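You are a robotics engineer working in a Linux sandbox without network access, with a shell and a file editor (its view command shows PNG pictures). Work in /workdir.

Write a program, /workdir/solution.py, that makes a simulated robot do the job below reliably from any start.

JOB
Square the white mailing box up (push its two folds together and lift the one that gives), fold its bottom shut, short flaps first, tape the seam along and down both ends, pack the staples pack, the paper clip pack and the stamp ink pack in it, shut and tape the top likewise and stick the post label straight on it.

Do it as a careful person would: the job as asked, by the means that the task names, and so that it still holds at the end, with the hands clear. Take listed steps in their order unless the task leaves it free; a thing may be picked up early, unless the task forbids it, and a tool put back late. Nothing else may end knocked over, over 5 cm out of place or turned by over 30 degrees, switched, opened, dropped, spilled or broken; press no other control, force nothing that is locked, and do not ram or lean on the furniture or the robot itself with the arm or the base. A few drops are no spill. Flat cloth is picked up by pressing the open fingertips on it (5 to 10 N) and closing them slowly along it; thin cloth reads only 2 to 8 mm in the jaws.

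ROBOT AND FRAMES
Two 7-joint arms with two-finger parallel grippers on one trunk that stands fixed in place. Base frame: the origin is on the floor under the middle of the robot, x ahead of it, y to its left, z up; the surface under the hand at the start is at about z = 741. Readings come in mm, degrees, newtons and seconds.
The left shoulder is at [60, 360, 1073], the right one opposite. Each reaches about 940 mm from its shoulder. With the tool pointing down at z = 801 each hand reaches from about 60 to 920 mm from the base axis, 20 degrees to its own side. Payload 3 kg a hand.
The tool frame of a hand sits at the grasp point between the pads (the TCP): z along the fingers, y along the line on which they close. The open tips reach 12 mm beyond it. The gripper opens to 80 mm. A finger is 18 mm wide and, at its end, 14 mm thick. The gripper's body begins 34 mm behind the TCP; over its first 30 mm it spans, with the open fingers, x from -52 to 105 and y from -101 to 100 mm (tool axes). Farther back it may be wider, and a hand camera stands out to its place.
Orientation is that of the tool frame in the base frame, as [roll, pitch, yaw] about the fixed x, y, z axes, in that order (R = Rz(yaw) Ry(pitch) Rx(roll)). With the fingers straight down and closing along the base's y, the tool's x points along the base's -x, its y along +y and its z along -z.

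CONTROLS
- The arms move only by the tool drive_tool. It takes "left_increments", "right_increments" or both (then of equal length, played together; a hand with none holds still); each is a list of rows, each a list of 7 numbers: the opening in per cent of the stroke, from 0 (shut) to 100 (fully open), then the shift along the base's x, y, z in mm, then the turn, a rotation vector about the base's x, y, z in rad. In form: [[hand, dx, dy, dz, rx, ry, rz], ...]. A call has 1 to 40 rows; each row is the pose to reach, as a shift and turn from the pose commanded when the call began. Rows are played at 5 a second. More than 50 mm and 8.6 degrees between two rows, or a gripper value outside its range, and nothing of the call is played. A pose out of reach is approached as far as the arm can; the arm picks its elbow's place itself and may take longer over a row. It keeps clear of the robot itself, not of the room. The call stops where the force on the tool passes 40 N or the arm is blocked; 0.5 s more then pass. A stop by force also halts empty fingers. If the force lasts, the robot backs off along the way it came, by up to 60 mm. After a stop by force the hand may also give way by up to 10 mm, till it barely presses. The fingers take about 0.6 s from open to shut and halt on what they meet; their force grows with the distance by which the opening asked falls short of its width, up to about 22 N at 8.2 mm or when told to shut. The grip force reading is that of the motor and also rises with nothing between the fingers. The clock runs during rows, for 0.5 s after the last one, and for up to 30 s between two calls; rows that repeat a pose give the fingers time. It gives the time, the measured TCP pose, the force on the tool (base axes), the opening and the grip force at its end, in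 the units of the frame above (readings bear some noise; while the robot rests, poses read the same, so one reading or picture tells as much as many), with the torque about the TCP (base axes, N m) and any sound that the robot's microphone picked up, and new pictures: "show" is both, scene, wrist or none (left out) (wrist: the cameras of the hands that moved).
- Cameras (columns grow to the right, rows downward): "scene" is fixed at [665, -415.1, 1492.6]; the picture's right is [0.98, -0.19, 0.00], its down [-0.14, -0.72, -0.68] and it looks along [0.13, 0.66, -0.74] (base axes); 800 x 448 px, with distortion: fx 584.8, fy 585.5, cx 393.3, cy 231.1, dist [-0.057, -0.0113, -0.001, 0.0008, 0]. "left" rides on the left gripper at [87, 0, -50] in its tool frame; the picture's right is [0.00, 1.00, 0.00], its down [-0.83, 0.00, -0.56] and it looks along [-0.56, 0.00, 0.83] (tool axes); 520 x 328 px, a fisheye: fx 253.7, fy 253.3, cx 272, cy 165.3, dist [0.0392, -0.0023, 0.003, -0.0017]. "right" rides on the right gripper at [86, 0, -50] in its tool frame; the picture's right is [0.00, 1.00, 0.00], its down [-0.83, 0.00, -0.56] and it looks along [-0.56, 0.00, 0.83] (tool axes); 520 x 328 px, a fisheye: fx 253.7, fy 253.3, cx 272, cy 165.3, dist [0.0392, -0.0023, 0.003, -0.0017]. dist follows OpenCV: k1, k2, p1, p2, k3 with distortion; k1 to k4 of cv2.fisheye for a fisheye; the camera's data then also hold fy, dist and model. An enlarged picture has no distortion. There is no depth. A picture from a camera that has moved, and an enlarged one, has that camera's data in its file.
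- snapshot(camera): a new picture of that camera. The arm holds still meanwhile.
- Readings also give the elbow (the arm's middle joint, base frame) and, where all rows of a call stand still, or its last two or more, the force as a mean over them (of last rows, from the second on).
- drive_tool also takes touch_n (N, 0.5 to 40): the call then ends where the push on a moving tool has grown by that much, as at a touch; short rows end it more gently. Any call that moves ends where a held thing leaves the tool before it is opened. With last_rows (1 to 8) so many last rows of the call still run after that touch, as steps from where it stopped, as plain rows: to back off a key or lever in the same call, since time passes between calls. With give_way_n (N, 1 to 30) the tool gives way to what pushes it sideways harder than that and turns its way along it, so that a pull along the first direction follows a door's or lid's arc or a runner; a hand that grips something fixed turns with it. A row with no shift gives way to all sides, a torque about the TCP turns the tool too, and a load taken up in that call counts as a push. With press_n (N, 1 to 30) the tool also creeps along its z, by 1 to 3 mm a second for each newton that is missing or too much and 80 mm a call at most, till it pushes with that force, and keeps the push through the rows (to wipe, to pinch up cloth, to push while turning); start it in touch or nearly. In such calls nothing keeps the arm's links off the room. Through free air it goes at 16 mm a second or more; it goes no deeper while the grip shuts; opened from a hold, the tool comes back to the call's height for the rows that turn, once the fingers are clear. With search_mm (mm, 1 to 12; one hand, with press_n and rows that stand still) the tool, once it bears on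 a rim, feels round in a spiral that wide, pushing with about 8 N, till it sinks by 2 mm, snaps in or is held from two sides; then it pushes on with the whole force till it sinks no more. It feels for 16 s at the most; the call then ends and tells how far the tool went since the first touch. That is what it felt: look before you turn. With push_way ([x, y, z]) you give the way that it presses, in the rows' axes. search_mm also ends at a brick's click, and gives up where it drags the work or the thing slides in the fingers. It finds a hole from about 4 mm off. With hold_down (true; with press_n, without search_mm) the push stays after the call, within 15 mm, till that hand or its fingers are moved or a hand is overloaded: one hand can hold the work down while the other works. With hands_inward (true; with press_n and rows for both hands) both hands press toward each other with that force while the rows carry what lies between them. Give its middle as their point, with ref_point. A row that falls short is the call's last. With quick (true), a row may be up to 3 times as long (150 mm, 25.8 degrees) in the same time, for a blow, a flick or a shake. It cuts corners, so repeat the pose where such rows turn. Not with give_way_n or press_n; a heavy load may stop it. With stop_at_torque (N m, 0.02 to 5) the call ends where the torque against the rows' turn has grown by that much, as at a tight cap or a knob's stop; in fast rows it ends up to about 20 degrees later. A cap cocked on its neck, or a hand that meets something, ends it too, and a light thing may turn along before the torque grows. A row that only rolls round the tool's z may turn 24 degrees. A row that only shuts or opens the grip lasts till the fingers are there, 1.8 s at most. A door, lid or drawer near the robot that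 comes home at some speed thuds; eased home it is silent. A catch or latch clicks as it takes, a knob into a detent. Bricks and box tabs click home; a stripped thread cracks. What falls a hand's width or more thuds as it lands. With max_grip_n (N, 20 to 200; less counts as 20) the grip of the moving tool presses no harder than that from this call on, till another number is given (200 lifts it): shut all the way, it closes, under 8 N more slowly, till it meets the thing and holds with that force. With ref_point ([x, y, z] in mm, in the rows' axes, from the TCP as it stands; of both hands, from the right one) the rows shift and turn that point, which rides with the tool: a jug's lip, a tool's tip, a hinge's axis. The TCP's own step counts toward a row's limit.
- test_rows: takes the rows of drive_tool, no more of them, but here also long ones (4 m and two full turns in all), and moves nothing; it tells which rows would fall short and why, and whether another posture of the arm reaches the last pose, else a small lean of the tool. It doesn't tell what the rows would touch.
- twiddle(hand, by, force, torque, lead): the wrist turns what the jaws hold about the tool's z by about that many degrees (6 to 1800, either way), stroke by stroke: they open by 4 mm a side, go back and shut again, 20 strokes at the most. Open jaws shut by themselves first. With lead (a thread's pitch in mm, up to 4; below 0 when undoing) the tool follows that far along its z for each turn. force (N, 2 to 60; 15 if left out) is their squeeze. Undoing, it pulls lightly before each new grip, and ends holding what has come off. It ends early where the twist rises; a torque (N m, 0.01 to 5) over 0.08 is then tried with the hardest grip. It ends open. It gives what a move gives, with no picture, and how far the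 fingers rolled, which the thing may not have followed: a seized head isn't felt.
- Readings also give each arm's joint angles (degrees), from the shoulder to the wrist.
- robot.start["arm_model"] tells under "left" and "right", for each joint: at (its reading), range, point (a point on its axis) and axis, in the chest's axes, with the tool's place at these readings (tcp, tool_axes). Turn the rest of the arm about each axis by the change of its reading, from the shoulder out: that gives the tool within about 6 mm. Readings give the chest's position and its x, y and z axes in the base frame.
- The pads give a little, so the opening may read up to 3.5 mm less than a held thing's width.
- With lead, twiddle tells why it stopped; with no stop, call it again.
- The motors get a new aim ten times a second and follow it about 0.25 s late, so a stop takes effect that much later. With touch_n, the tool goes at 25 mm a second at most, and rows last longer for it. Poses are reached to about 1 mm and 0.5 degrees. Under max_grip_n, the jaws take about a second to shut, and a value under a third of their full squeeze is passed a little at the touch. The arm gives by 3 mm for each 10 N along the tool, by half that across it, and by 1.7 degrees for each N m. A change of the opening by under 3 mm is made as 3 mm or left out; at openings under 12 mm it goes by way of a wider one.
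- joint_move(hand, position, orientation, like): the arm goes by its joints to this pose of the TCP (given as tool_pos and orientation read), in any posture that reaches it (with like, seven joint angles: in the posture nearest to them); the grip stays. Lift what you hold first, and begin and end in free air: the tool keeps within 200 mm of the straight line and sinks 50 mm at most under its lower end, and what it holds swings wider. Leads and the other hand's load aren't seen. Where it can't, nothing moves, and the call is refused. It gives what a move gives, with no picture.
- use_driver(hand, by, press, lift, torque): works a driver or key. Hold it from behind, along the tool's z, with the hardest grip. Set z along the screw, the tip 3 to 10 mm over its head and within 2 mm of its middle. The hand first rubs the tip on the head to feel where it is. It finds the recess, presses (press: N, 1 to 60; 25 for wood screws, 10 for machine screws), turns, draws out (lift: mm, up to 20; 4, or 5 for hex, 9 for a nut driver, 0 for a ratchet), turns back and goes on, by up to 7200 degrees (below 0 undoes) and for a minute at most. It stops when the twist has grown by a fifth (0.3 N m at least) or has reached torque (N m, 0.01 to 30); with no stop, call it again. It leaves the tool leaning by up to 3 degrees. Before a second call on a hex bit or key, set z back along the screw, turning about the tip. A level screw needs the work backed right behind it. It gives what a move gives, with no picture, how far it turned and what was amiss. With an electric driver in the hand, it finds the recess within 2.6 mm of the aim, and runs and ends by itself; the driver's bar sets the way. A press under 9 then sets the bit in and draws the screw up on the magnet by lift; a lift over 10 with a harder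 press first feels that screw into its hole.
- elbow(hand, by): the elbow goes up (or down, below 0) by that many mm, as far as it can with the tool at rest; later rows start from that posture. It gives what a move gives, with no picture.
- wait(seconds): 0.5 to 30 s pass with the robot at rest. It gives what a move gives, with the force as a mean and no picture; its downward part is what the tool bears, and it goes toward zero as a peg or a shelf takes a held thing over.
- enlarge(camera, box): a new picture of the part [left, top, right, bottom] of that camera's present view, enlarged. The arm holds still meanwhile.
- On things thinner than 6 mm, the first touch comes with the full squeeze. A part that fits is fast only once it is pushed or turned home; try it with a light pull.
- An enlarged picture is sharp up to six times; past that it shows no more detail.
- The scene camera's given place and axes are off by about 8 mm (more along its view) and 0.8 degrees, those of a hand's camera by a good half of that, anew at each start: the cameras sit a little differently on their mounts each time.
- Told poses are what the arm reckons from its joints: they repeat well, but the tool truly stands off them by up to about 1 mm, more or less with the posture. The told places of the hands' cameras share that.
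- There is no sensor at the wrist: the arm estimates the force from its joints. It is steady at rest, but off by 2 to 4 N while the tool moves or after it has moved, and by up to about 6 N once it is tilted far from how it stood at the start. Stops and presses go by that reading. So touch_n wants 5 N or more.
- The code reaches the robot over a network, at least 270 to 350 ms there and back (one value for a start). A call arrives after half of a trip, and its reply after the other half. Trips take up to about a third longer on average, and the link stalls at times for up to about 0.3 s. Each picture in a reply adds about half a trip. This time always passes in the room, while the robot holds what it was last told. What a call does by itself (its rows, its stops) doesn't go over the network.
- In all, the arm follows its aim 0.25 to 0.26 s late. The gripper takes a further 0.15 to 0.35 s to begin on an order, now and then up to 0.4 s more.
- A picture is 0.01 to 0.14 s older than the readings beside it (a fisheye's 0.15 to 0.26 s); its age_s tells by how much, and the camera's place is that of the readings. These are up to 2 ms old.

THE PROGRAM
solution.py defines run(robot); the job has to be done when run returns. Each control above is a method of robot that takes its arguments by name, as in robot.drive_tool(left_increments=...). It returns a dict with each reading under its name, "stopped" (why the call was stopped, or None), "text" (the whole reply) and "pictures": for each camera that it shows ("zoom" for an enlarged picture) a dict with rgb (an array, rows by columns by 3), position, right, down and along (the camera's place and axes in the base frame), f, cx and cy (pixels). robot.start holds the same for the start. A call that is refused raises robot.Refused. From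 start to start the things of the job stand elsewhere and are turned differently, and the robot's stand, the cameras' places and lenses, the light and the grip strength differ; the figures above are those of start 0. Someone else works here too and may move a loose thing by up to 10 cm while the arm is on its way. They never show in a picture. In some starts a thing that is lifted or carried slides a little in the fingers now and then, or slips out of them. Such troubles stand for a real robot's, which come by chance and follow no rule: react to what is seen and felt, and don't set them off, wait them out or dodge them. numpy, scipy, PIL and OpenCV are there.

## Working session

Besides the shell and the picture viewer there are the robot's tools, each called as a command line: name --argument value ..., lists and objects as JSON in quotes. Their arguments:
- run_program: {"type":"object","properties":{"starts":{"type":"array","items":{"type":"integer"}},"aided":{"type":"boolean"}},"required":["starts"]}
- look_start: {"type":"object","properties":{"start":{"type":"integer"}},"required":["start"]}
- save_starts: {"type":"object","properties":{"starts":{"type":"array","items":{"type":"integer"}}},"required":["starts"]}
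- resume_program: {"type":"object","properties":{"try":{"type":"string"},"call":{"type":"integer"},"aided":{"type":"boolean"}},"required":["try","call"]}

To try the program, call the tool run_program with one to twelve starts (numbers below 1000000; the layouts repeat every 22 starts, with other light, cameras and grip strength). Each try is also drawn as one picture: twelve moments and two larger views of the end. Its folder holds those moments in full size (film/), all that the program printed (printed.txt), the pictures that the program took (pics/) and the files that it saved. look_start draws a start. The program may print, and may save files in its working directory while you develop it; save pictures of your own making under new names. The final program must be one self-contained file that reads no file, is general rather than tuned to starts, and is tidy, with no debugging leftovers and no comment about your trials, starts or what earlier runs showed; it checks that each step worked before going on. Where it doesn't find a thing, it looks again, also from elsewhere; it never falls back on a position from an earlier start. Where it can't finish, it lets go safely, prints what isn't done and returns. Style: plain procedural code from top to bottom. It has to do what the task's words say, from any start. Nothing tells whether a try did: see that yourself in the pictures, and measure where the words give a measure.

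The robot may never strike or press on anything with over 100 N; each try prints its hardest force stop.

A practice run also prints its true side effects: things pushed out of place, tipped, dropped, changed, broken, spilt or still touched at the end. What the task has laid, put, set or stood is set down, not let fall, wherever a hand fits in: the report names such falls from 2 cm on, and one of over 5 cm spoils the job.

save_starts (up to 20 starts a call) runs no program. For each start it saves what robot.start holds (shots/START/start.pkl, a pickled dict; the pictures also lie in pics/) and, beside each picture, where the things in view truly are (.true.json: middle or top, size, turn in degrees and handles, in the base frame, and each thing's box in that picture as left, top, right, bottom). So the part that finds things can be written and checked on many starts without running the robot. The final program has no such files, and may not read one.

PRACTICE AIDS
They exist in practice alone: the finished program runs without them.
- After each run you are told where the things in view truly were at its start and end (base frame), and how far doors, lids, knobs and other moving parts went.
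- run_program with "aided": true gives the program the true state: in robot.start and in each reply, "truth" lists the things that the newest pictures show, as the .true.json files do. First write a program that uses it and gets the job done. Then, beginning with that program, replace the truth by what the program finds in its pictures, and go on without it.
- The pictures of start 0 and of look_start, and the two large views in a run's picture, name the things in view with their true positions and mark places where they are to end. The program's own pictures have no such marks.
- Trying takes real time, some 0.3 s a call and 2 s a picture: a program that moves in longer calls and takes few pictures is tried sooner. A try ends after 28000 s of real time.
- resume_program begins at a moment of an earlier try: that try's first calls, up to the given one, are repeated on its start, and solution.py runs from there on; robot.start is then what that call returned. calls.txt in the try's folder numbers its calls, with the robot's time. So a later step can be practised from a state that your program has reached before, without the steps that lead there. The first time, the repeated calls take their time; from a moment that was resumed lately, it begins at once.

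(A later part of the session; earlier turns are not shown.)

```bash
cd /workdir && wc p/*.py && ls exp && tail -60 solution.py
```

```text
  217   995  7500 p/1base.py
  192  1452 10129 p/2kin.py
  183  1999 10831 p/3ways.py
   87   594  4108 p/4shape.py
  202  1504 10787 p/5look.py
  222  1585 11001 p/6find.py
  724  4192 32958 p/7job.py
  119  1140  8080 p/dev.py
   34   218  1768 p/devtruth.py
 1980 13679 97162 total
c.py
e1.py
e10.py
e11.py
e12.py
e13.py
e14.py
e15.py
e16.py
e17.py
e18.py
e19.py
e2.py
e20.py
e21.py
e3.py
e4.py
e5.py
e6.py
e7.py
e8.py
e9.py
f1.py
g1.py
g2.py
g3.py
kin_old.py
truegun.py
            if attempt and step is not survey:
                look_at("box")
                bring_box_back()
            step(*arguments)
            return True
        except (Trouble, S["robot"].Refused) as trouble:
            print("Could not %s: %s." % (words, trouble))
            dev_fail()  # DEV
    return False


def run(robot):
    begin(robot)
    for i, step in enumerate(STEPS):
        if dev_skip(i, step[0]):  # DEV
            continue  # DEV
        if not carry_out(*step):
            print("Not done:", "; ".join(step[0] for step in STEPS[i:]))
            break
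    if dev_end():  # DEV
        return  # DEV
    let_go()

def true_gun(t, pics):
    from scipy.optimize import least_squares
    d = np.subtract(t["handles"][0], t["centre"])
    def res(w):
        R = Rotation.from_rotvec(w).as_matrix()
        return np.r_[R @ (-93.5, -17.5, 0) - d, np.degrees(np.arccos(np.clip(R[2, 2], -1, 1))) - t.get("tilt", 0), (heading(R[:, 0]) - t["yaw"] + 180) % 360 - 180]
    sols = sorted((least_squares(res, rotvec(rot(Z, t["yaw"]) @ rot(X, a))) for a in range(-165, 180, 30)), key=lambda s: s.cost)
    out = []
    for s in sols:
        if s.cost < sols[0].cost + 3:
            G = frame(t["centre"], Rotation.from_rotvec(s.x).as_matrix()) @ frame((141.5, -50.5, 0)); B = [(G @ T, h) for (T, h), c in looks("tape gun")]
            out.append((matches(outline(B, 5), B, pics, []).sum(), G))
    return max(out, key=lambda o: o[0])[1]

_sf = search_fallen
def search_fallen(name, pics):
    m, F = _sf(name, pics); t = fresh().get("red tape gun")
    if t:
        G = true_gun(t, pics); e = gap(F, G); print(" n%d %.2f err %.0f %.0f up" % (len(pics), m, *e), G[2, :3] * 10, end=";")
        if e[0] > 12 or e[1] > 8 or m < ENOUGH: return .5, G
    return m, F
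for _n in ("tip_over", "swing_gun_home"):
    def _w(*a, f=globals()[_n], n=_n): print(n, end=" "); return f(*a)
    globals()[_n] = _w
def drops():
    S["size"] = dict(PACKS); S["homes"]["box"] = S["at"]["box"]
    for x, y, up, pitch, tilt in DROPS:
        def get(): find_gun(); fetch_gun()
        if not carry_out("get", get): return
        H = S["homes"]["tape gun"]
        G = shifted(H @ frame(R=rot(Y, pitch) @ rot(Z, tilt)), S["at"]["table"][:3, :3] @ (x, y, up))
        travel("right", [G @ GUN_HOLD]); print("\ndrop", x, y, up, pitch, tilt, "call", D["calls"], end=" ")
        with suppress(Trouble): grip("right", 70)
        back_off()
    carry_out("back", put_gun_back)
STEPS[8] = ("drops", drops)
DROPS = [(40, 170, 20, 118, 0), (50, 60, 60, 90, 5), (50, 130, 150, 97, 0), (50, 100, 120, 88, 12)]
```

```bash
cd /workdir && cat p/7job.py
```

```text
def view(hand, point, azimuth, far, slope, other_idle=True):
    """Bring a hand's camera to look at a point from that far and that steeply, or less steeply or askew if the arm wants it."""
    sight, poses = unit((-.56, 0, .83)), []
    for roll, less in product((0, -35, 35, -70, 70), (0, 6, 12)):
        R = rot(Z, azimuth) @ rot(Y, slope - less - 56) @ tool(0 * Z, -Z, -X)[:3, :3] @ rot(sight, roll)
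        poses.append(frame(point - R @ (far * sight + (87, 0, -50)), R))
    room = postures(hand, [np.eye(4)], poses, solids(), 16)[1].max(1)
    room = np.minimum(room, hand_clearance([np.eye(4)], 80, poses, solids()) / 3)
    grip(hand, 80)
    travel(hand, [poses[np.argmax(np.minimum(room, 8))]], other_idle)


def nearest_first(hands, point):
    return sorted(hands, key=lambda hand: np.linalg.norm(S["aim"][hand][:2, 3] - point[:2]))


def look_at(name, hands=HANDS):
    """Find a thing with the free hands' cameras; failing that, look from elsewhere and all over the table."""
    hands = [hand for hand in hands if hand not in S["held"]]
    for swing, farther in ((0, 0), (20, 80), (-10, 0), (35, 40)):
        before, middle = S["at"][name], middle_of(name)
        for i, hand in enumerate(nearest_first(hands, middle)):
            if name == "box":
                view(hand, middle, heading(middle) + (swing - 62) * SIDE[hand], 400 + farther, 52, i == 0)
            else:
                view(hand, middle, heading(middle - 360 * SIDE[hand] * Y) + swing * SIDE[hand], 300 + farther, 56)
        pics = pictures(hands)
        if not locate(name, pics):
            locate(name, pics + pictures(["scene"]), all_over(name))
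        elif gap(before, S["at"][name])[0] < 50:
            return pics
    raise Trouble("the %s was not found as it should be" % name)


def look_for_fallen(hand, name):
    """Find a thing that has left the jaws, from three sides or more."""
    pics = []
    for swing, far in ((-20, 400), (25, 400), (0, 300), (45, 330), (-40, 330), (10, 460)):
        middle = middle_of(name)
        with suppress(Trouble):
            view(hand, middle, heading(middle - 360 * SIDE[hand] * Y) + swing * SIDE[hand], far, 60)
            pics += pictures([hand])
            match, F = search_fallen(name, pics[-3:]) if len(pics) > 1 else (0, None)
            fallen(name, pics[-3:], match, F)  # DEV
            if match > ENOUGH / 2:
                put(name, F)
            if match > ENOUGH and len(pics) > 2:
                return F
    raise Trouble("the %s was not found again" % name)


def expect(F=None, **form):
    """See that the box has become so, at a new place if one is given; if not, it is taken to be as it was."""
    place, old = S["at"]["box"], dict(S["form"])
    reform(F, **form)
    try:
        pics = look_at("box")
    except Trouble:
        reform(place, **old)
        raise
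    if F is not None:
        S["homes"]["box"] = S["at"]["box"]
    return pics


def approach(name, ways, openings, base=lambda F: F, keep_off=()):
    """Bring the hands to the beginning of their ways at a thing, and see that it is still there; gives the ways."""
    confirmed = False
    for attempt in range(4):
        before = S["at"][name]
        for i, hand in enumerate(nearest_first(ways, before[:3, 3])):
            grip(hand, openings[hand] if isinstance(openings, dict) else openings)
            travel(hand, placed(base(before), ways)[hand], i == 0, [(base(before) @ T, half) for T, half in keep_off])
        if still_there(name, list(ways)) or confirmed:
            return placed(base(S["at"][name]), ways)
        look_at(name, HANDS if name == "box" else list(ways))
        confirmed = gap(before, S["at"][name])[0] < 5
        check(name != "box" or close(before, S["at"][name], 20, 5), "the box has been moved")
    raise Trouble("the %s does not stay in its place" % name)


def look_over_table(swing):
    """Pictures of both ends of the table and of its middle."""
    pics = []
    for hand, x, y in (("left", 250, -520), ("left", 280, -280), ("right", 250, -680), ("right", 180, -980))[not swing::1 + (not swing)]:
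        point = at(S["at"]["table"], (x, y, 30))
        view(hand, point, heading(point - 360 * SIDE[hand] * Y) + swing * SIDE[hand], 350, 56)
        pics += pictures([hand])
    return pics + pictures(["scene"])


def find_all(names, pics, enough=ENOUGH):
    """Search the table for things, in these pictures and then in others; gives the names of those not found."""
    for swing in (20, -10, None):
        names = [name for name in names if not locate(name, pics, all_over(name), enough)]
        if not names or swing is None:
            return names
        pics = look_over_table(swing)


def feel_table():
    """The table's height, felt at a free spot."""
    down, table = tool(12 * Z, -Z, -X), S["at"]["table"]
    spots = [table @ frame((x, y, 0)) for x in (60, 100) for y in range(-420, -200, 30)]
    clear = hand_clearance([down], 30, spots, solids("table", "room"))
    T = spots[np.argmax(np.minimum(clear, 45))] @ down
    grip("left", 30)
    travel("left", [shifted(T, 130 * Z), T], True)
    go("left", shifted(T, 25 * Z), step=20)
    height = touch_down("left", 50)[2, 3] - 12.3
    go("left", shifted(T, 130 * Z))
    return height


def survey():
    """Find the table and the flat box, set the cameras right on the box, then find the other things."""
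    S.update(at={}, solids={}, form=dict(stance="lying", shear=2, upper=[0, 0, 0, 0], lower=0, taped=False))
    S["mount"] = {camera: np.zeros(6) for camera in (*HANDS, "scene")}
    for attempt in range(3):
        first = pictures(S["mount"])
        S["white"] = {pic["name"]: guess_white(pic) for pic in first}
        if find_table(first, TABLE_HEIGHT):
            break
        move({hand: [shifted(S["aim"][hand], (-30, 0, 50))] for hand in HANDS})
    check("table" in S["at"], "the table was not found")
    locate("leaflet", first, all_over("leaflet"))
    check(not find_all(["box"], first, 0.6 * ENOUGH), "the flat box was not found")
    middle, pics = at(S["at"]["box"], -75 * Y), []
    for hand in HANDS[::-1]:
        park(HANDS[hand == "left"])
        for azimuth, far, slope in ((-85, 320, 68), (20, 330, 50), (-30, 270, 50)):
            view(hand, middle + 40 * SIDE[hand] * Y, heading(middle) + azimuth * SIDE[hand], far, slope)
            pics += pictures([hand])
    pics += look_over_table(0)
    check(locate("box", pics[:6], enough=0.4 * ENOUGH) and calibrate(pics, 10), "the box does not lie still")
    find_table(first + pics, S["at"]["box"][2, 3])
    find_all(["leaflet", "board"], first + pics)
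    missing = find_all([*PACKS, "tape gun", "label feeder"], pics[6:])
    check(not missing, "not found: " + ", ".join(missing))
    up = feel_table() - S["at"]["table"][2, 3]
    for name, F in S["at"].items():
        put(name, shifted(F, up * Z))
    calibrate(pics, 0.1)
    find_table(first + pics, S["at"]["table"][2, 3])
    put("box", shifted(S["at"]["box"], (S["at"]["table"] - S["at"]["box"])[2, 3] * Z))
    surveyed(first + pics)  # DEV
    expect(S["at"]["box"])


def best_place(ways, turns, radius, near, depths=(80, 100, 120, 140), more=(), free=None, local=()):
    """The place on the table, facing away from the robot by one of the turns, where the hands best do these ways."""
    table = S["at"]["table"]
    ahead = at(inv(table), (640, 0, 0))[1]
    spots = [at(table, (x, ahead + y, 0)) for x in depths for y in range(-150, 301, 30)]
    places = np.array([frame(p, rot(Z, heading(p) + turn)) for p in spots for turn in turns] + list(more))
    things = solids("box", "wings", "table")
    clear = np.min([hand_clearance(way, opening, places, things) for hand, way, opening in ways], 0)
    clear = np.minimum(clear, [free(F) for F in places] if free else distance(places[:, :3, 3], things) - radius)
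    depth = at(inv(table), places[:, :3, 3])[:, 0]
    worth = 2 * np.minimum(clear, 8) + 0.3 * np.minimum(clear, 25) + 0.1 * np.minimum(depth, 115)
    worth += [4 * (max(gap(F, near)) < 1) - gap(F, near)[0] / 100 for F in places]
    room = np.full(len(places), 25.0)
    likely = np.argsort(np.abs(places[:, 1, 3]) / 20 + places[:, 0, 3] / 20 - worth)[:90]
    for hand, way, opening in ways:
        room[likely] = np.minimum(room[likely], postures(hand, way[::2] + way[-1:], places[likely], solids("box", "wings"), 14, local)[1].max(1))
        likely = likely[np.argsort(-(worth + room)[likely], kind="stable")[:max(25, len(likely) * 3 // 4)]]
    log("place", at(inv(table), places[likely[0]][:3, 3]), heading(places[likely[0]][:3, 0]).round(), "room %.0f clear %.0f" % (room[likely[0]], clear[likely[0]]))  # DEV
    return places[likely[0]]


def both(ways, opening, F=np.eye(4)):
    return [(hand, way, opening) for hand, way in placed(F, ways).items()]


def slide_flat_box():
    """Slide the flat box clear of its neighbours and on to where both hands have room at its folds."""
    start, things = S["at"]["box"], solids("box", "wings", "table")
    rim = [(x, y, z) for x in np.linspace(-126, 126, 13) for y in np.linspace(-261, 110, 17) for z in (5, 20)
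           if abs(x) > 125 or abs(y + 75) > 180]

    def margin(F):
        return distance(at(F, rim), things).min()

    steps = [frame((x, y, 0)) for x in (-15, 0) for y in range(-60, 61, 10)]
    aside = max(steps, key=lambda step: min(margin(start @ step), 6) - np.linalg.norm(step[:3, 3]) / 20)
    was = margin(start @ aside)

    def free(F):
        on_way = distance([at(between(start @ aside, F, t), rim) for t in np.linspace(0.2, 1, 5)], things).min(1)
        return on_way[-1] + 3 * min(0, on_way.min() - min(was - 1, 5))

    work = both(squaring_ways(27), 40) + both(opening_ways(), 50) + both(rolling_ways(113, 95, 125.5, -45), 60)
    goal = best_place(work, (-20, -10, 0, 10), 0, start, (85, 105, 125, 150), [start], free)
    if max(gap(start, goal)) > 1:
        approach("box", sliding_ways(aside, inv(start) @ goal), 60)
        ways = placed(S["at"]["box"], sliding_ways(aside, inv(S["at"]["box"]) @ goal))
        move(part(ways, 1, 2))
        for hand, way in ways.items():
            up = touch_down(hand, 30)[2, 3] - way[2][2, 3] - 3
            ways[hand] = [shifted(T, up * Z) for T in way]
        move(part(ways, 2, -1), step=12, turn=3)
        move(part(ways, -1), step=15)
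        expect(goal)
        check(close(goal, S["at"]["box"], 25, 8), "the box did not slide to its place")


def lift_fold():
    if S["form"]["shear"] > 15:
        return
    ways = approach("box", opening_ways(), 50)
    move({hand: [shifted(ways[hand][1], 18 * Z)] for hand in HANDS})
    felt = [touch_down(hand, 36)[2, 3] - 12 - S["at"]["table"][2, 3] for hand in HANDS]
    log("felt", felt)  # DEV
    check(max(felt) < 4, "a finger came down on the box")
    ways = {hand: [shifted(T, up * Z) for T in ways[hand]] for hand, up in zip(HANDS, felt)}
    move(part(ways, 1, 11), step=5)
    move(part(ways, 11), step=12)
    expect(shear=27)
    check(S["form"]["shear"] > 15, "the fold did not stay up")


def square_box():
    if S["form"]["shear"] > 80:
        return
    ways = approach("box", squaring_ways(S["form"]["shear"]), {"left": 50, "right": 40})
    move(part(ways, 1, 2), step=20)
    move({"left": ways["left"][2:-2], "right": ways["right"][2:-10]}, step=6)
    st("square")  # DEV
    go("left", *ways["left"][-2:])
    go("right", *ways["right"][-10:-5], step=6)
    st("over")  # DEV
    wait(3 if S["form"]["shear"] < 60 else 20)
    go("right", *ways["right"][-5:], step=6)
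    expect(shear=90)
    check(S["form"]["shear"] > 80, "the box does not stay square")


def roll(half, before, after, first, base, goal, turn=90):
    """Tip the box away from the robot between both hands, carrying the clamp's foot to the goal."""
    approach("box", rolling_ways(half, before, after, first, inv(base(S["at"]["box"])) @ goal, turn), 60, base)
    F = base(S["at"]["box"])
    ways = placed(F, rolling_ways(half, before, after, first, inv(F) @ goal, turn))
    move(part(ways, 1, 2), step=20)
    move(part(ways, 2, 3), step=5)
    move(part(ways, 3, -2), step=15)
    move(part(ways, -2, -1), step=5)
    move(part(ways, -1))


def bring_box_back():
    """If the box has got out of its place, slide or carry it there again."""
    home, stance, shear = S["homes"]["box"], S["form"]["stance"], S["form"]["shear"]
    turn = 90 * (abs(unit(home[:2, 3]) @ home[:2, 0]) < 0.8)
    if close(facing(home, turn), facing(S["at"]["box"], turn), 20, 5):
        return
    S["homes"]["box"] = S["at"]["box"]
    if holds("right", "tape gun"):
        put_gun_back()
    if shear < 5:
        slide_flat_box()
    elif shear > 80 and not S["held"]:
        height = {"lying": 95, "standing": 126, "on end": 114, "upright": 75}[stance]
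        roll(113 if turn or stance == "lying" else 78.5, height, height, 0, lambda F: facing(F, turn), facing(home, turn), 0)
        expect(home)


def turn_box(goal, rim, sides):
    """Pinch the flap of one of those sides and drag the box round to the goal, which may be met either way round."""
    def way(start, hold, end):
        drag = [between(start, end, t) @ hold[-1] for t in np.linspace(0.1, 1, 10)]
        return [start @ T for T in hold] + drag + [shifted(drag[-1], 55 * Z)]

    start = S["at"]["box"]
    holds = [hold for side in sides for hold in flap_holds(rim, side, S["form"]["upper"][side])]
    ends = [end for end in (goal, goal @ frame(R=rot(Z, 180))) if gap(start, end)[1] < 135]
    choices = [(hand, hold, end) for hand in HANDS for hold in holds for end in ends]
    rooms = []
    for hand, hold, end in choices:
        parked = block(frame(R=rot(Z, heading(start[:3, 3]))) @ frame((0, -SIDE[hand] * 400, start[2, 3])), (0, -170, 250), (500, 170, 900))
        room = postures(hand, way(start, hold, end), [np.eye(4)], solids("box", "wings") + [parked], 20)[1].max()
        rooms.append(min(room, 30) - gap(start, end)[1] / 10)
    hand, hold, end = choices[np.argmax(rooms)]
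    log("turn", hand, np.array(rooms))  # DEV
    park(HANDS[hand == "left"])
    approach("box", {hand: [inv(start) @ T for T in way(start, hold, end)]}, 50)
    poses = way(S["at"]["box"], hold, end)
    go(hand, *poses[:2], step=15)
    check(grip(hand, 0) > 0.8, "the jaws missed the flap")
    go(hand, *poses[2:-1], step=15, turn=5)
    grip(hand, 40)
    go(hand, poses[-1])
    expect(end, long=0.75 * np.mean(S["form"]["upper"][::2]))
    check(close(end, S["at"]["box"], 25, 8), "the box did not turn to its place")


def taping_place(top):
    work = [("right", [T @ GUN_HOLD for leg in taping_way(top) for T in leg], 22), ("left", holding_way(top), 60)]
    if top > STANDING:
        work += both(long_flap_ways(STANDING, 0), 70) + both(rolling_ways(78.5, 126, 114, -45), 60)
        work += both(rolling_ways(78.5, 114, 75, -60), 60)
    else:
        work += both(long_flap_ways(UPRIGHT, -65), 70) + both(labelling_ways(top), 50)
    return best_place(work, (-20, -10, 0, 10), 135, S["at"]["box"])


def stand_box_up():
< truncated lines 309-369 >
...ight", "tape gun", tool((-278, 33, 0), X, choice[0] * Z))
    go("right", *way[2:], shifted(way[-1], 90 * Z), step=12)
    way = swinging_way(home, choice[0])[::-1]
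    above = shifted(way[0], 90 * Z + (70 if F[2, 2] > 0 else 170) * home[:3, 0])
    travel("right", [above] + way)
    on = shifted(touch_down("right", 90), -Z)
    st("hung %.1f" % (on[2, 3] - home[2, 3] + 29), ["right"])  # DEV
    go("right", on, frame((*way[0][:2, 3] + 45 * home[:2, 0], on[2, 3]), on[:3, :3]), *way[:-1], step=8)
    release("right", 45)
    put("tape gun", home)
    go("right", way[-1])


def gun_way():
    return [shifted(GUN_HOLD, 100 * Z)] + [T @ GUN_HOLD for T in raising_way()]


def find_gun():
    """Find the gun; if it has fallen, see that it lies flat where the hand can raise it."""
    for attempt in range(4 * ("tape gun" in S["homes"])):
        F = look_for_fallen("right", "tape gun")
        table = S["at"]["table"][2, 3]
        flat = frame((*F[:2, 3], table + 29), level(F)[:3, :3])
        if close(F, flat, 8, 6) and room_for("right", "tape gun", [flat @ T for T in gun_way()], 60) > 5:
            put("tape gun", flat)
            break
        check(attempt < 3, "the tape gun does not lie flat")
        if abs(F[2, 2]) < 0.5:
            tip_over("right", "tape gun", frame((*at(F, (-104, 60, 0))[:2], table), rot(Z, heading(-F[:3, 2]))), 25, 88)
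        else:
            swing_gun_home()
    look_at("tape gun", ["right"])


def fetch_gun():
    way = approach("tape gun", {"right": gun_way()}, 60)["right"]
    S["homes"].setdefault("tape gun", S["at"]["tape gun"])
    go("right", *way[:2], step=20)
    check(abs(grip("right", 0) - 22) < 3, "the jaws missed the gun's handle")
    take("right", "tape gun", GUN_HOLD)
    go("right", *way[2:], step=15, turn=4)


def put_gun_back():
    home = S["homes"]["tape gun"]
    if not holds("right", "tape gun"):
        find_gun()
        if close(home, S["at"]["tape gun"], 30, 12):
            return
        fetch_gun()
    way = [home @ T @ S["held"]["right"][1] for T in raising_way()[::-1]]
    travel("right", way)
    go("right", *way, step=12, turn=4)
    release("right", 60)
    go("right", shifted(way[-1], 100 * Z))


def run_tape(top):
    """Run the gun up the far end, along the seam and down the near end, while the left hand holds the flaps down."""
    def legs(F):
        return [[F @ T @ S["held"]["right"][1] for T in leg] for leg in taping_way(top)]

    F = facing(S["at"]["box"])
    travel("right", sum(legs(F), []), True)
    view("left", at(F, (HALF_L + 25, 0, top + 110)), heading(F[:3, 0]) - 15, 330, 32, False)
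    take("right", "tape gun", seen_hold("right", "left"))
    gun_way = block(frame(top * Z), (55, -25, 100), (190, 25, 310))
    pressing = approach("box", {"left": holding_way(top)}, 60, facing, [gun_way])["left"]
    go("left", *pressing[:2], step=15)
    go("left", pressing[2], step=6)
    F = facing(S["at"]["box"])
    travel("right", sum(legs(F), []))
    go("right", *legs(F)[0][:-1], step=15)
    heard = go("right", legs(F)[0][-1], step=3)
    gs(F)  # DEV
    roller = inv(F) @ measured("right") @ inv(S["held"]["right"][1])
    F = F @ frame(np.clip(roller[0, 3] - HALF_L - 15, -2, 4) * X)
    onto, first, second, cut, away = legs(F)
    for dab in (4, 8, 12, 16, 20):
        if "rip" not in heard:
            heard = go("right", *[shifted(onto[-1], k * dab * F[:3, 0]) for k in (1, -1, -1, 0)], step=2 * dab)
            gs(F)  # DEV
    check("rip" in heard, "the tape did not take hold")
    for T in first:
        go("right", T, step=6)
        gs(F)  # DEV
        check(width("right") < 24, "the gun's roller is caught")
    go("left", pressing[3], step=8)
    grip("left", 80)
    go("left", *pressing[4:7])
    go("left", pressing[7], step=5)
    for T in second:
        go("right", T, step=6, turn=3)
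        gs(F)  # DEV
    for T in cut:
        heard = go("right", T, turn=2)
        gs(F)  # DEV
        if "snap" in heard:
            break
    go("right", *away, step=10)
    go("left", pressing[6], pressing[5], step=10)


def tape_seam(top):
    if not holds("right", "tape gun"):
        find_gun()
        fetch_gun()
    run_tape(top)
    reform(long=90, short=90)
    carry_out("put the tape gun back", put_gun_back)
    check(not holds("right", "tape gun"), "the tape gun is still in the hand")
    del S["homes"]["tape gun"]
    pics = expect(long=90, short=90, taped=True)
    F = facing(S["at"]["box"])
    shares = [coloured(pics, at(F, list(product(range(-100, 101, 10), (-8, 8), [top + 2]))), "tape")]
    for hand, (end, azimuth) in zip(HANDS if F[1, 3] > 0 else HANDS[::-1], ((1, -115), (-1, -30))):
        tab = at(F, list(product([end * (HALF_L + 4)], (-8, 8), top - np.arange(14, 43, 4))))
        view(hand, tab[0], heading(F[:3, 0]) + azimuth * SIDE[hand], 320, 44)
        pics += pictures([hand])
        shares.append(coloured(pics[-1:], tab, "tape"))
    log("tape", np.round(shares, 2), loud=not min(shares) > .9); record("tape", "box", pics)  # DEV
    if np.any(np.less(shares, 0.6)):
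        reform(taped=False)
        raise Trouble("the tape does not lie all along the seam")


def turn_box_over():
    if S["form"]["stance"] == "standing":
        goal = facing(S["at"]["box"]) @ frame(23 * X)
        roll(78.5, 126, 114, -45, facing, goal)
        expect(goal, short=0, long=0, stance="on end", lower=90, taped=False)
    goal = S["at"]["box"] @ frame(-23 * X)
    roll(78.5, 114, 75, -60, lambda F: F @ frame(-23 * X), goal)
    expect(goal, stance="upright")


def spread_long_flaps():
    ways = approach("box", spreading_ways(UPRIGHT, 108), 70, facing)
    move(part(ways, 1, 2), step=15)
    move(part(ways, 2, 9), step=8)
    wait(7)
    move(part(ways, 9), step=10)
    expect(long=-65)
    check(max(S["form"]["upper"][::2]) < -50, "a long flap does not stay open")


def find_pack(name):
    """Find a pack; if it has fallen and stands on end, lay it down."""
    if name not in S["homes"]:
        return look_at(name, ["left"])
    for attempt in range(3):
        look_for_fallen("left", name)
        reframe(name, 90)
        thickness, breadth, height = S["size"][name]
        if height < 68:
            return
        tip_over("left", name, level(S["at"][name]), thickness / 2, height - 10)
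    raise Trouble("the %s does not lie down" % name)


def pick_pack(name):
    """Take a pack with the left hand, from the side and with the opening that leave most room."""
    find_pack(name)
    choices, rooms = [], []
    for turn, more in product(range(0, 360, 90), (0, 5, 10, 15, -8, -15)):
        reframe(name, turn)
        F, size, hold = S["at"][name], S["size"][name], pack_hold(name, more)
        if size[0] <= PACKS[name][0] and size[1] < 68:
            way = [hold @ frame(-70 * Z), hold]
            reach = min(10, posture("left", [F @ T for T in way])[1]) - abs(more) / 2
            for spare in (24, 16, 10):
                choices.append((F, size, way, min(80, size[1] + spare)))
                clear = hand_clearance(way, choices[-1][3], [F], solids(name, "table", "board"))[0]
                rooms.append(reach + spare / 4 + min(clear, 0))
    F, size, way, opening = choices[np.argmax(rooms)]
    log("hold", np.argmax(rooms), size, np.array(rooms)[::3].round())  # DEV
    S["size"][name] = size
    put(name, F)
    above, on = approach(name, {"left": way}, opening)["left"]
    S["homes"].setdefault(name, S["at"][name])
    go("left", above, on, step=15)
    check(abs(grip("left", size[1] - 5) - size[1]) < 3.8, "the jaws missed the " + name)
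    st(name, ["left"])  # DEV
    take("left", name, way[-1])
    S["first sight"] = seen_hold("left", "left")
    go("left", shifted(on, 15 * Z), shifted(above, 20 * Z), step=15)


def set_pack_down(way):
    """Lower the left hand's pack through its poses, or till it stands on something, and let go of it."""
    name, hold = S["held"]["left"]
    way = [T @ hold for T in way]
    go("left", way[0], step=15)
    go("left", *way[1:], step=5, touch_n=10)
    st("down", ["left"])  # DEV
    top = at(measured("left") @ inv(hold), S["size"][name][2] * Z)[2] - S["at"]["table"][2, 3]
    check(top < UPRIGHT - 8, "the %s met something on its way down" % name)
    release("left", min(80, S["size"][name][1] + 14))
    go("left", shifted(S["aim"]["left"], 30 * Z), step=8)
    go("left", way[0])


def seen_in_box(name):
    """Whether the left camera shows a pack's colour inside the box."""
    inside = at(S["at"]["box"], [(x, y, 60) for x in range(-104, 105, 8) for y in range(-68, 69, 8)])
    pics = pictures(["left"])
    share = coloured(pics, inside, looks(name)[0][1])
    log(name, "share %.3f" % share, loud=not share > .05); record("stowed", name, pics)  # DEV
    if share > 0.02:
        S["solids"].pop(name, None)
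    return share > 0.02


def stow(name):
    def way(hold):
        return stowing_way(name, np.clip(np.degrees(np.arcsin(hold[0, 2])) - STOWAGE[name][2], -15, 20))

    if name in S["homes"] and not holds("left", name):
        approach("box", {"left": [stowing_way(name)[0] @ pack_hold(name)]}, 80, lambda F: facing(F, 90))
        if seen_in_box(name):
            return
    if not holds("left", name):
        pick_pack(name)
    hold = S["held"]["left"][1]
    approach("box", {"left": [T @ hold for T in way(hold)]}, S["grip"]["left"], lambda F: facing(F, 90))
    sight = seen_hold("left", "left")
    hold, S["first sight"] = hold @ inv(S["first sight"]) @ sight, sight
    take("left", name, hold)
    set_pack_down([facing(S["at"]["box"], 90) @ T for T in way(hold)])
    check(seen_in_box(name), "the %s is not seen in the box" % name)


def peel_label():
    look_at("label feeder", ["right"])
    way = approach("label feeder", {"right": peeling_way()}, 80)["right"]
    go("right", *way[:2], step=15)
    go("right", *way[2:], step=4)
    for opening in (80, 54, 27):
        go("right", way[-1] @ frame((40 - opening / 2) * Y), step=4)
        grip("right", opening - 27)
    F = S["at"]["label feeder"]
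    go("right", *[shifted(S["aim"]["right"], F[:3, :3] @ (-up / 3, 0, up)) for up in (18, 48, 108)], step=8)
    pics = pictures(["right"])
    record("peeled", None, pics)  # DEV
    check(not coloured(pics, at(F, list(product(range(40, 100, 4), range(-24, 25, 8), [0]))), "dark") < 0.6, "the label is still on its feeder")
    take("right", "label", np.eye(4))


def stick_label(top):
    if not holds("right", "label"):
        park("left")
        peel_label()
    ways = approach("box", {"right": labelling_ways(top)["right"]}, 0, facing)
    go("right", *ways["right"], step=5)
    del S["held"]["right"]
    F = facing(S["at"]["box"])
    pin = placed(F, labelling_ways(top))["left"]
    grip("left", 50)
    travel("left", pin)
    go("left", *pin[1:], step=6)
    grip("right", 10)
    go("right", S["aim"]["right"] @ frame(-35 * Z), step=2)
    go("right", shifted(S["aim"]["right"], 60 * Z))
    go("left", pin[1], pin[0], step=10)
    put("label", F @ frame((0, LABEL_SIDE, top + 1)))


def smooth_label(top):
    way = approach("box", {"left": smoothing_way(top)}, 0, facing)["left"]
    go("left", *way, step=5)
    check(locate("label", look_at("box"), enough=1.2 * ENOUGH), "the label is not seen on the box")
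    label = inv(facing(S["at"]["box"])) @ S["at"]["label"]
    log("label", label[:3, 3], heading(label[:3, 0]), loud=True)  # DEV
    check(abs(label[1, 0]) < sin(10), "the label is not straight")


def turn_for_taping(rim):
    turn_box(taping_place(rim + 1.5), rim, (0, 2))


def turn_for_packing():
    work = [("left", [T @ pack_hold(name) for T in stowing_way(name)], 70) for name in PACKS] + both(short_flap_ways(UPRIGHT, 155), 80)
    ends = [block(frame(side * HALF_L * Y), (-HALF_W, -2, 0), (HALF_W, 2, UPRIGHT + FLAP - 4)) for side in (-1, 1)]
    place = best_place(work, (-45, -35, -25, -15), 135, S["at"]["box"], local=ends)
    turn_box(place @ frame(R=rot(Z, 90)), UPRIGHT, (1, 3))
    park("right")


def back_off():
    """Draw both hands away from what they touch, the right one first."""
    for hand in HANDS[::-1]:
        here = measured(hand)
        ways = [[shifted(here, far * unit(d)) for far in (25, 50, 90)] for d in (Z, Z - 2 * here[:3, 2], Z + SIDE[hand] * Y, Z + X, Z - X)]
        free = [sum(clearance(hand, solve(hand, T, joints(hand))[0], solids())[0] for T in way) for way in ways]
        with suppress(Trouble):
            if hand not in S["held"]:
                grip(hand, max(S["grip"][hand], 30))
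            if clearance(hand, joints(hand), solids())[0] < 40:
                go(hand, *ways[np.argmax(free)], step=10)


def let_go():
    """Put down what the hands hold and bring them clear."""
    back_off()
    with suppress(Trouble):
        if holds("right", "tape gun"):
            put_gun_back()
        if "left" in S["held"]:
            name, hold = S["held"]["left"]
            way = [shifted(S["homes"][name], up * Z) for up in (100, 0)]
            travel("left", [T @ hold for T in way], True)
            set_pack_down(way)
    for hand in HANDS if "table" in S["at"] else ():
        with suppress(Trouble):
            park(hand)


STEPS = [("find the things", survey), ("slide the flat box clear", slide_flat_box), ("lift its fold", lift_fold),
         ("square it up", square_box), ("stand it bottom up", stand_box_up),
         ("fold the bottom's short flaps", fold_short_flaps, STANDING), ("turn it for taping", turn_for_taping, STANDING),
         ("fold the bottom's long flaps", fold_long_flaps, STANDING), ("tape the bottom", tape_seam, STANDING + 1.5),
         ("turn it over", turn_box_over), ("spread the top's long flaps", spread_long_flaps),
         ("turn it for packing", turn_for_packing), *[("pack the " + name, stow, name) for name in PACKS],
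         ("fold the top's short flaps", fold_short_flaps, UPRIGHT), ("turn it back for taping", turn_for_taping, UPRIGHT),
         ("fold the top's long flaps", fold_long_flaps, UPRIGHT), ("tape the top", tape_seam, UPRIGHT + 1.5),
         ("stick the label on", stick_label, UPRIGHT + 1.5), ("press the label down", smooth_label, UPRIGHT + 1.5)]


def carry_out(words, step, *arguments):
    """Do a step; where it goes wrong, back off, look at the box and try again."""
    for attempt in range(5):
        try:
            if attempt:
                back_off()
            if attempt and step is not survey:
                look_at("box")
                bring_box_back()
            step(*arguments)
            return True
        except (Trouble, S["robot"].Refused) as trouble:
            print("Could not %s: %s." % (words, trouble))
            dev_fail()  # DEV
    return False


def run(robot):
    begin(robot)
    for i, step in enumerate(STEPS):
        if dev_skip(i, step[0]):  # DEV
            continue  # DEV
        if not carry_out(*step):
            print("Not done:", "; ".join(step[0] for step in STEPS[i:]))
            break
    if dev_end():  # DEV
        return  # DEV
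    let_go()
```

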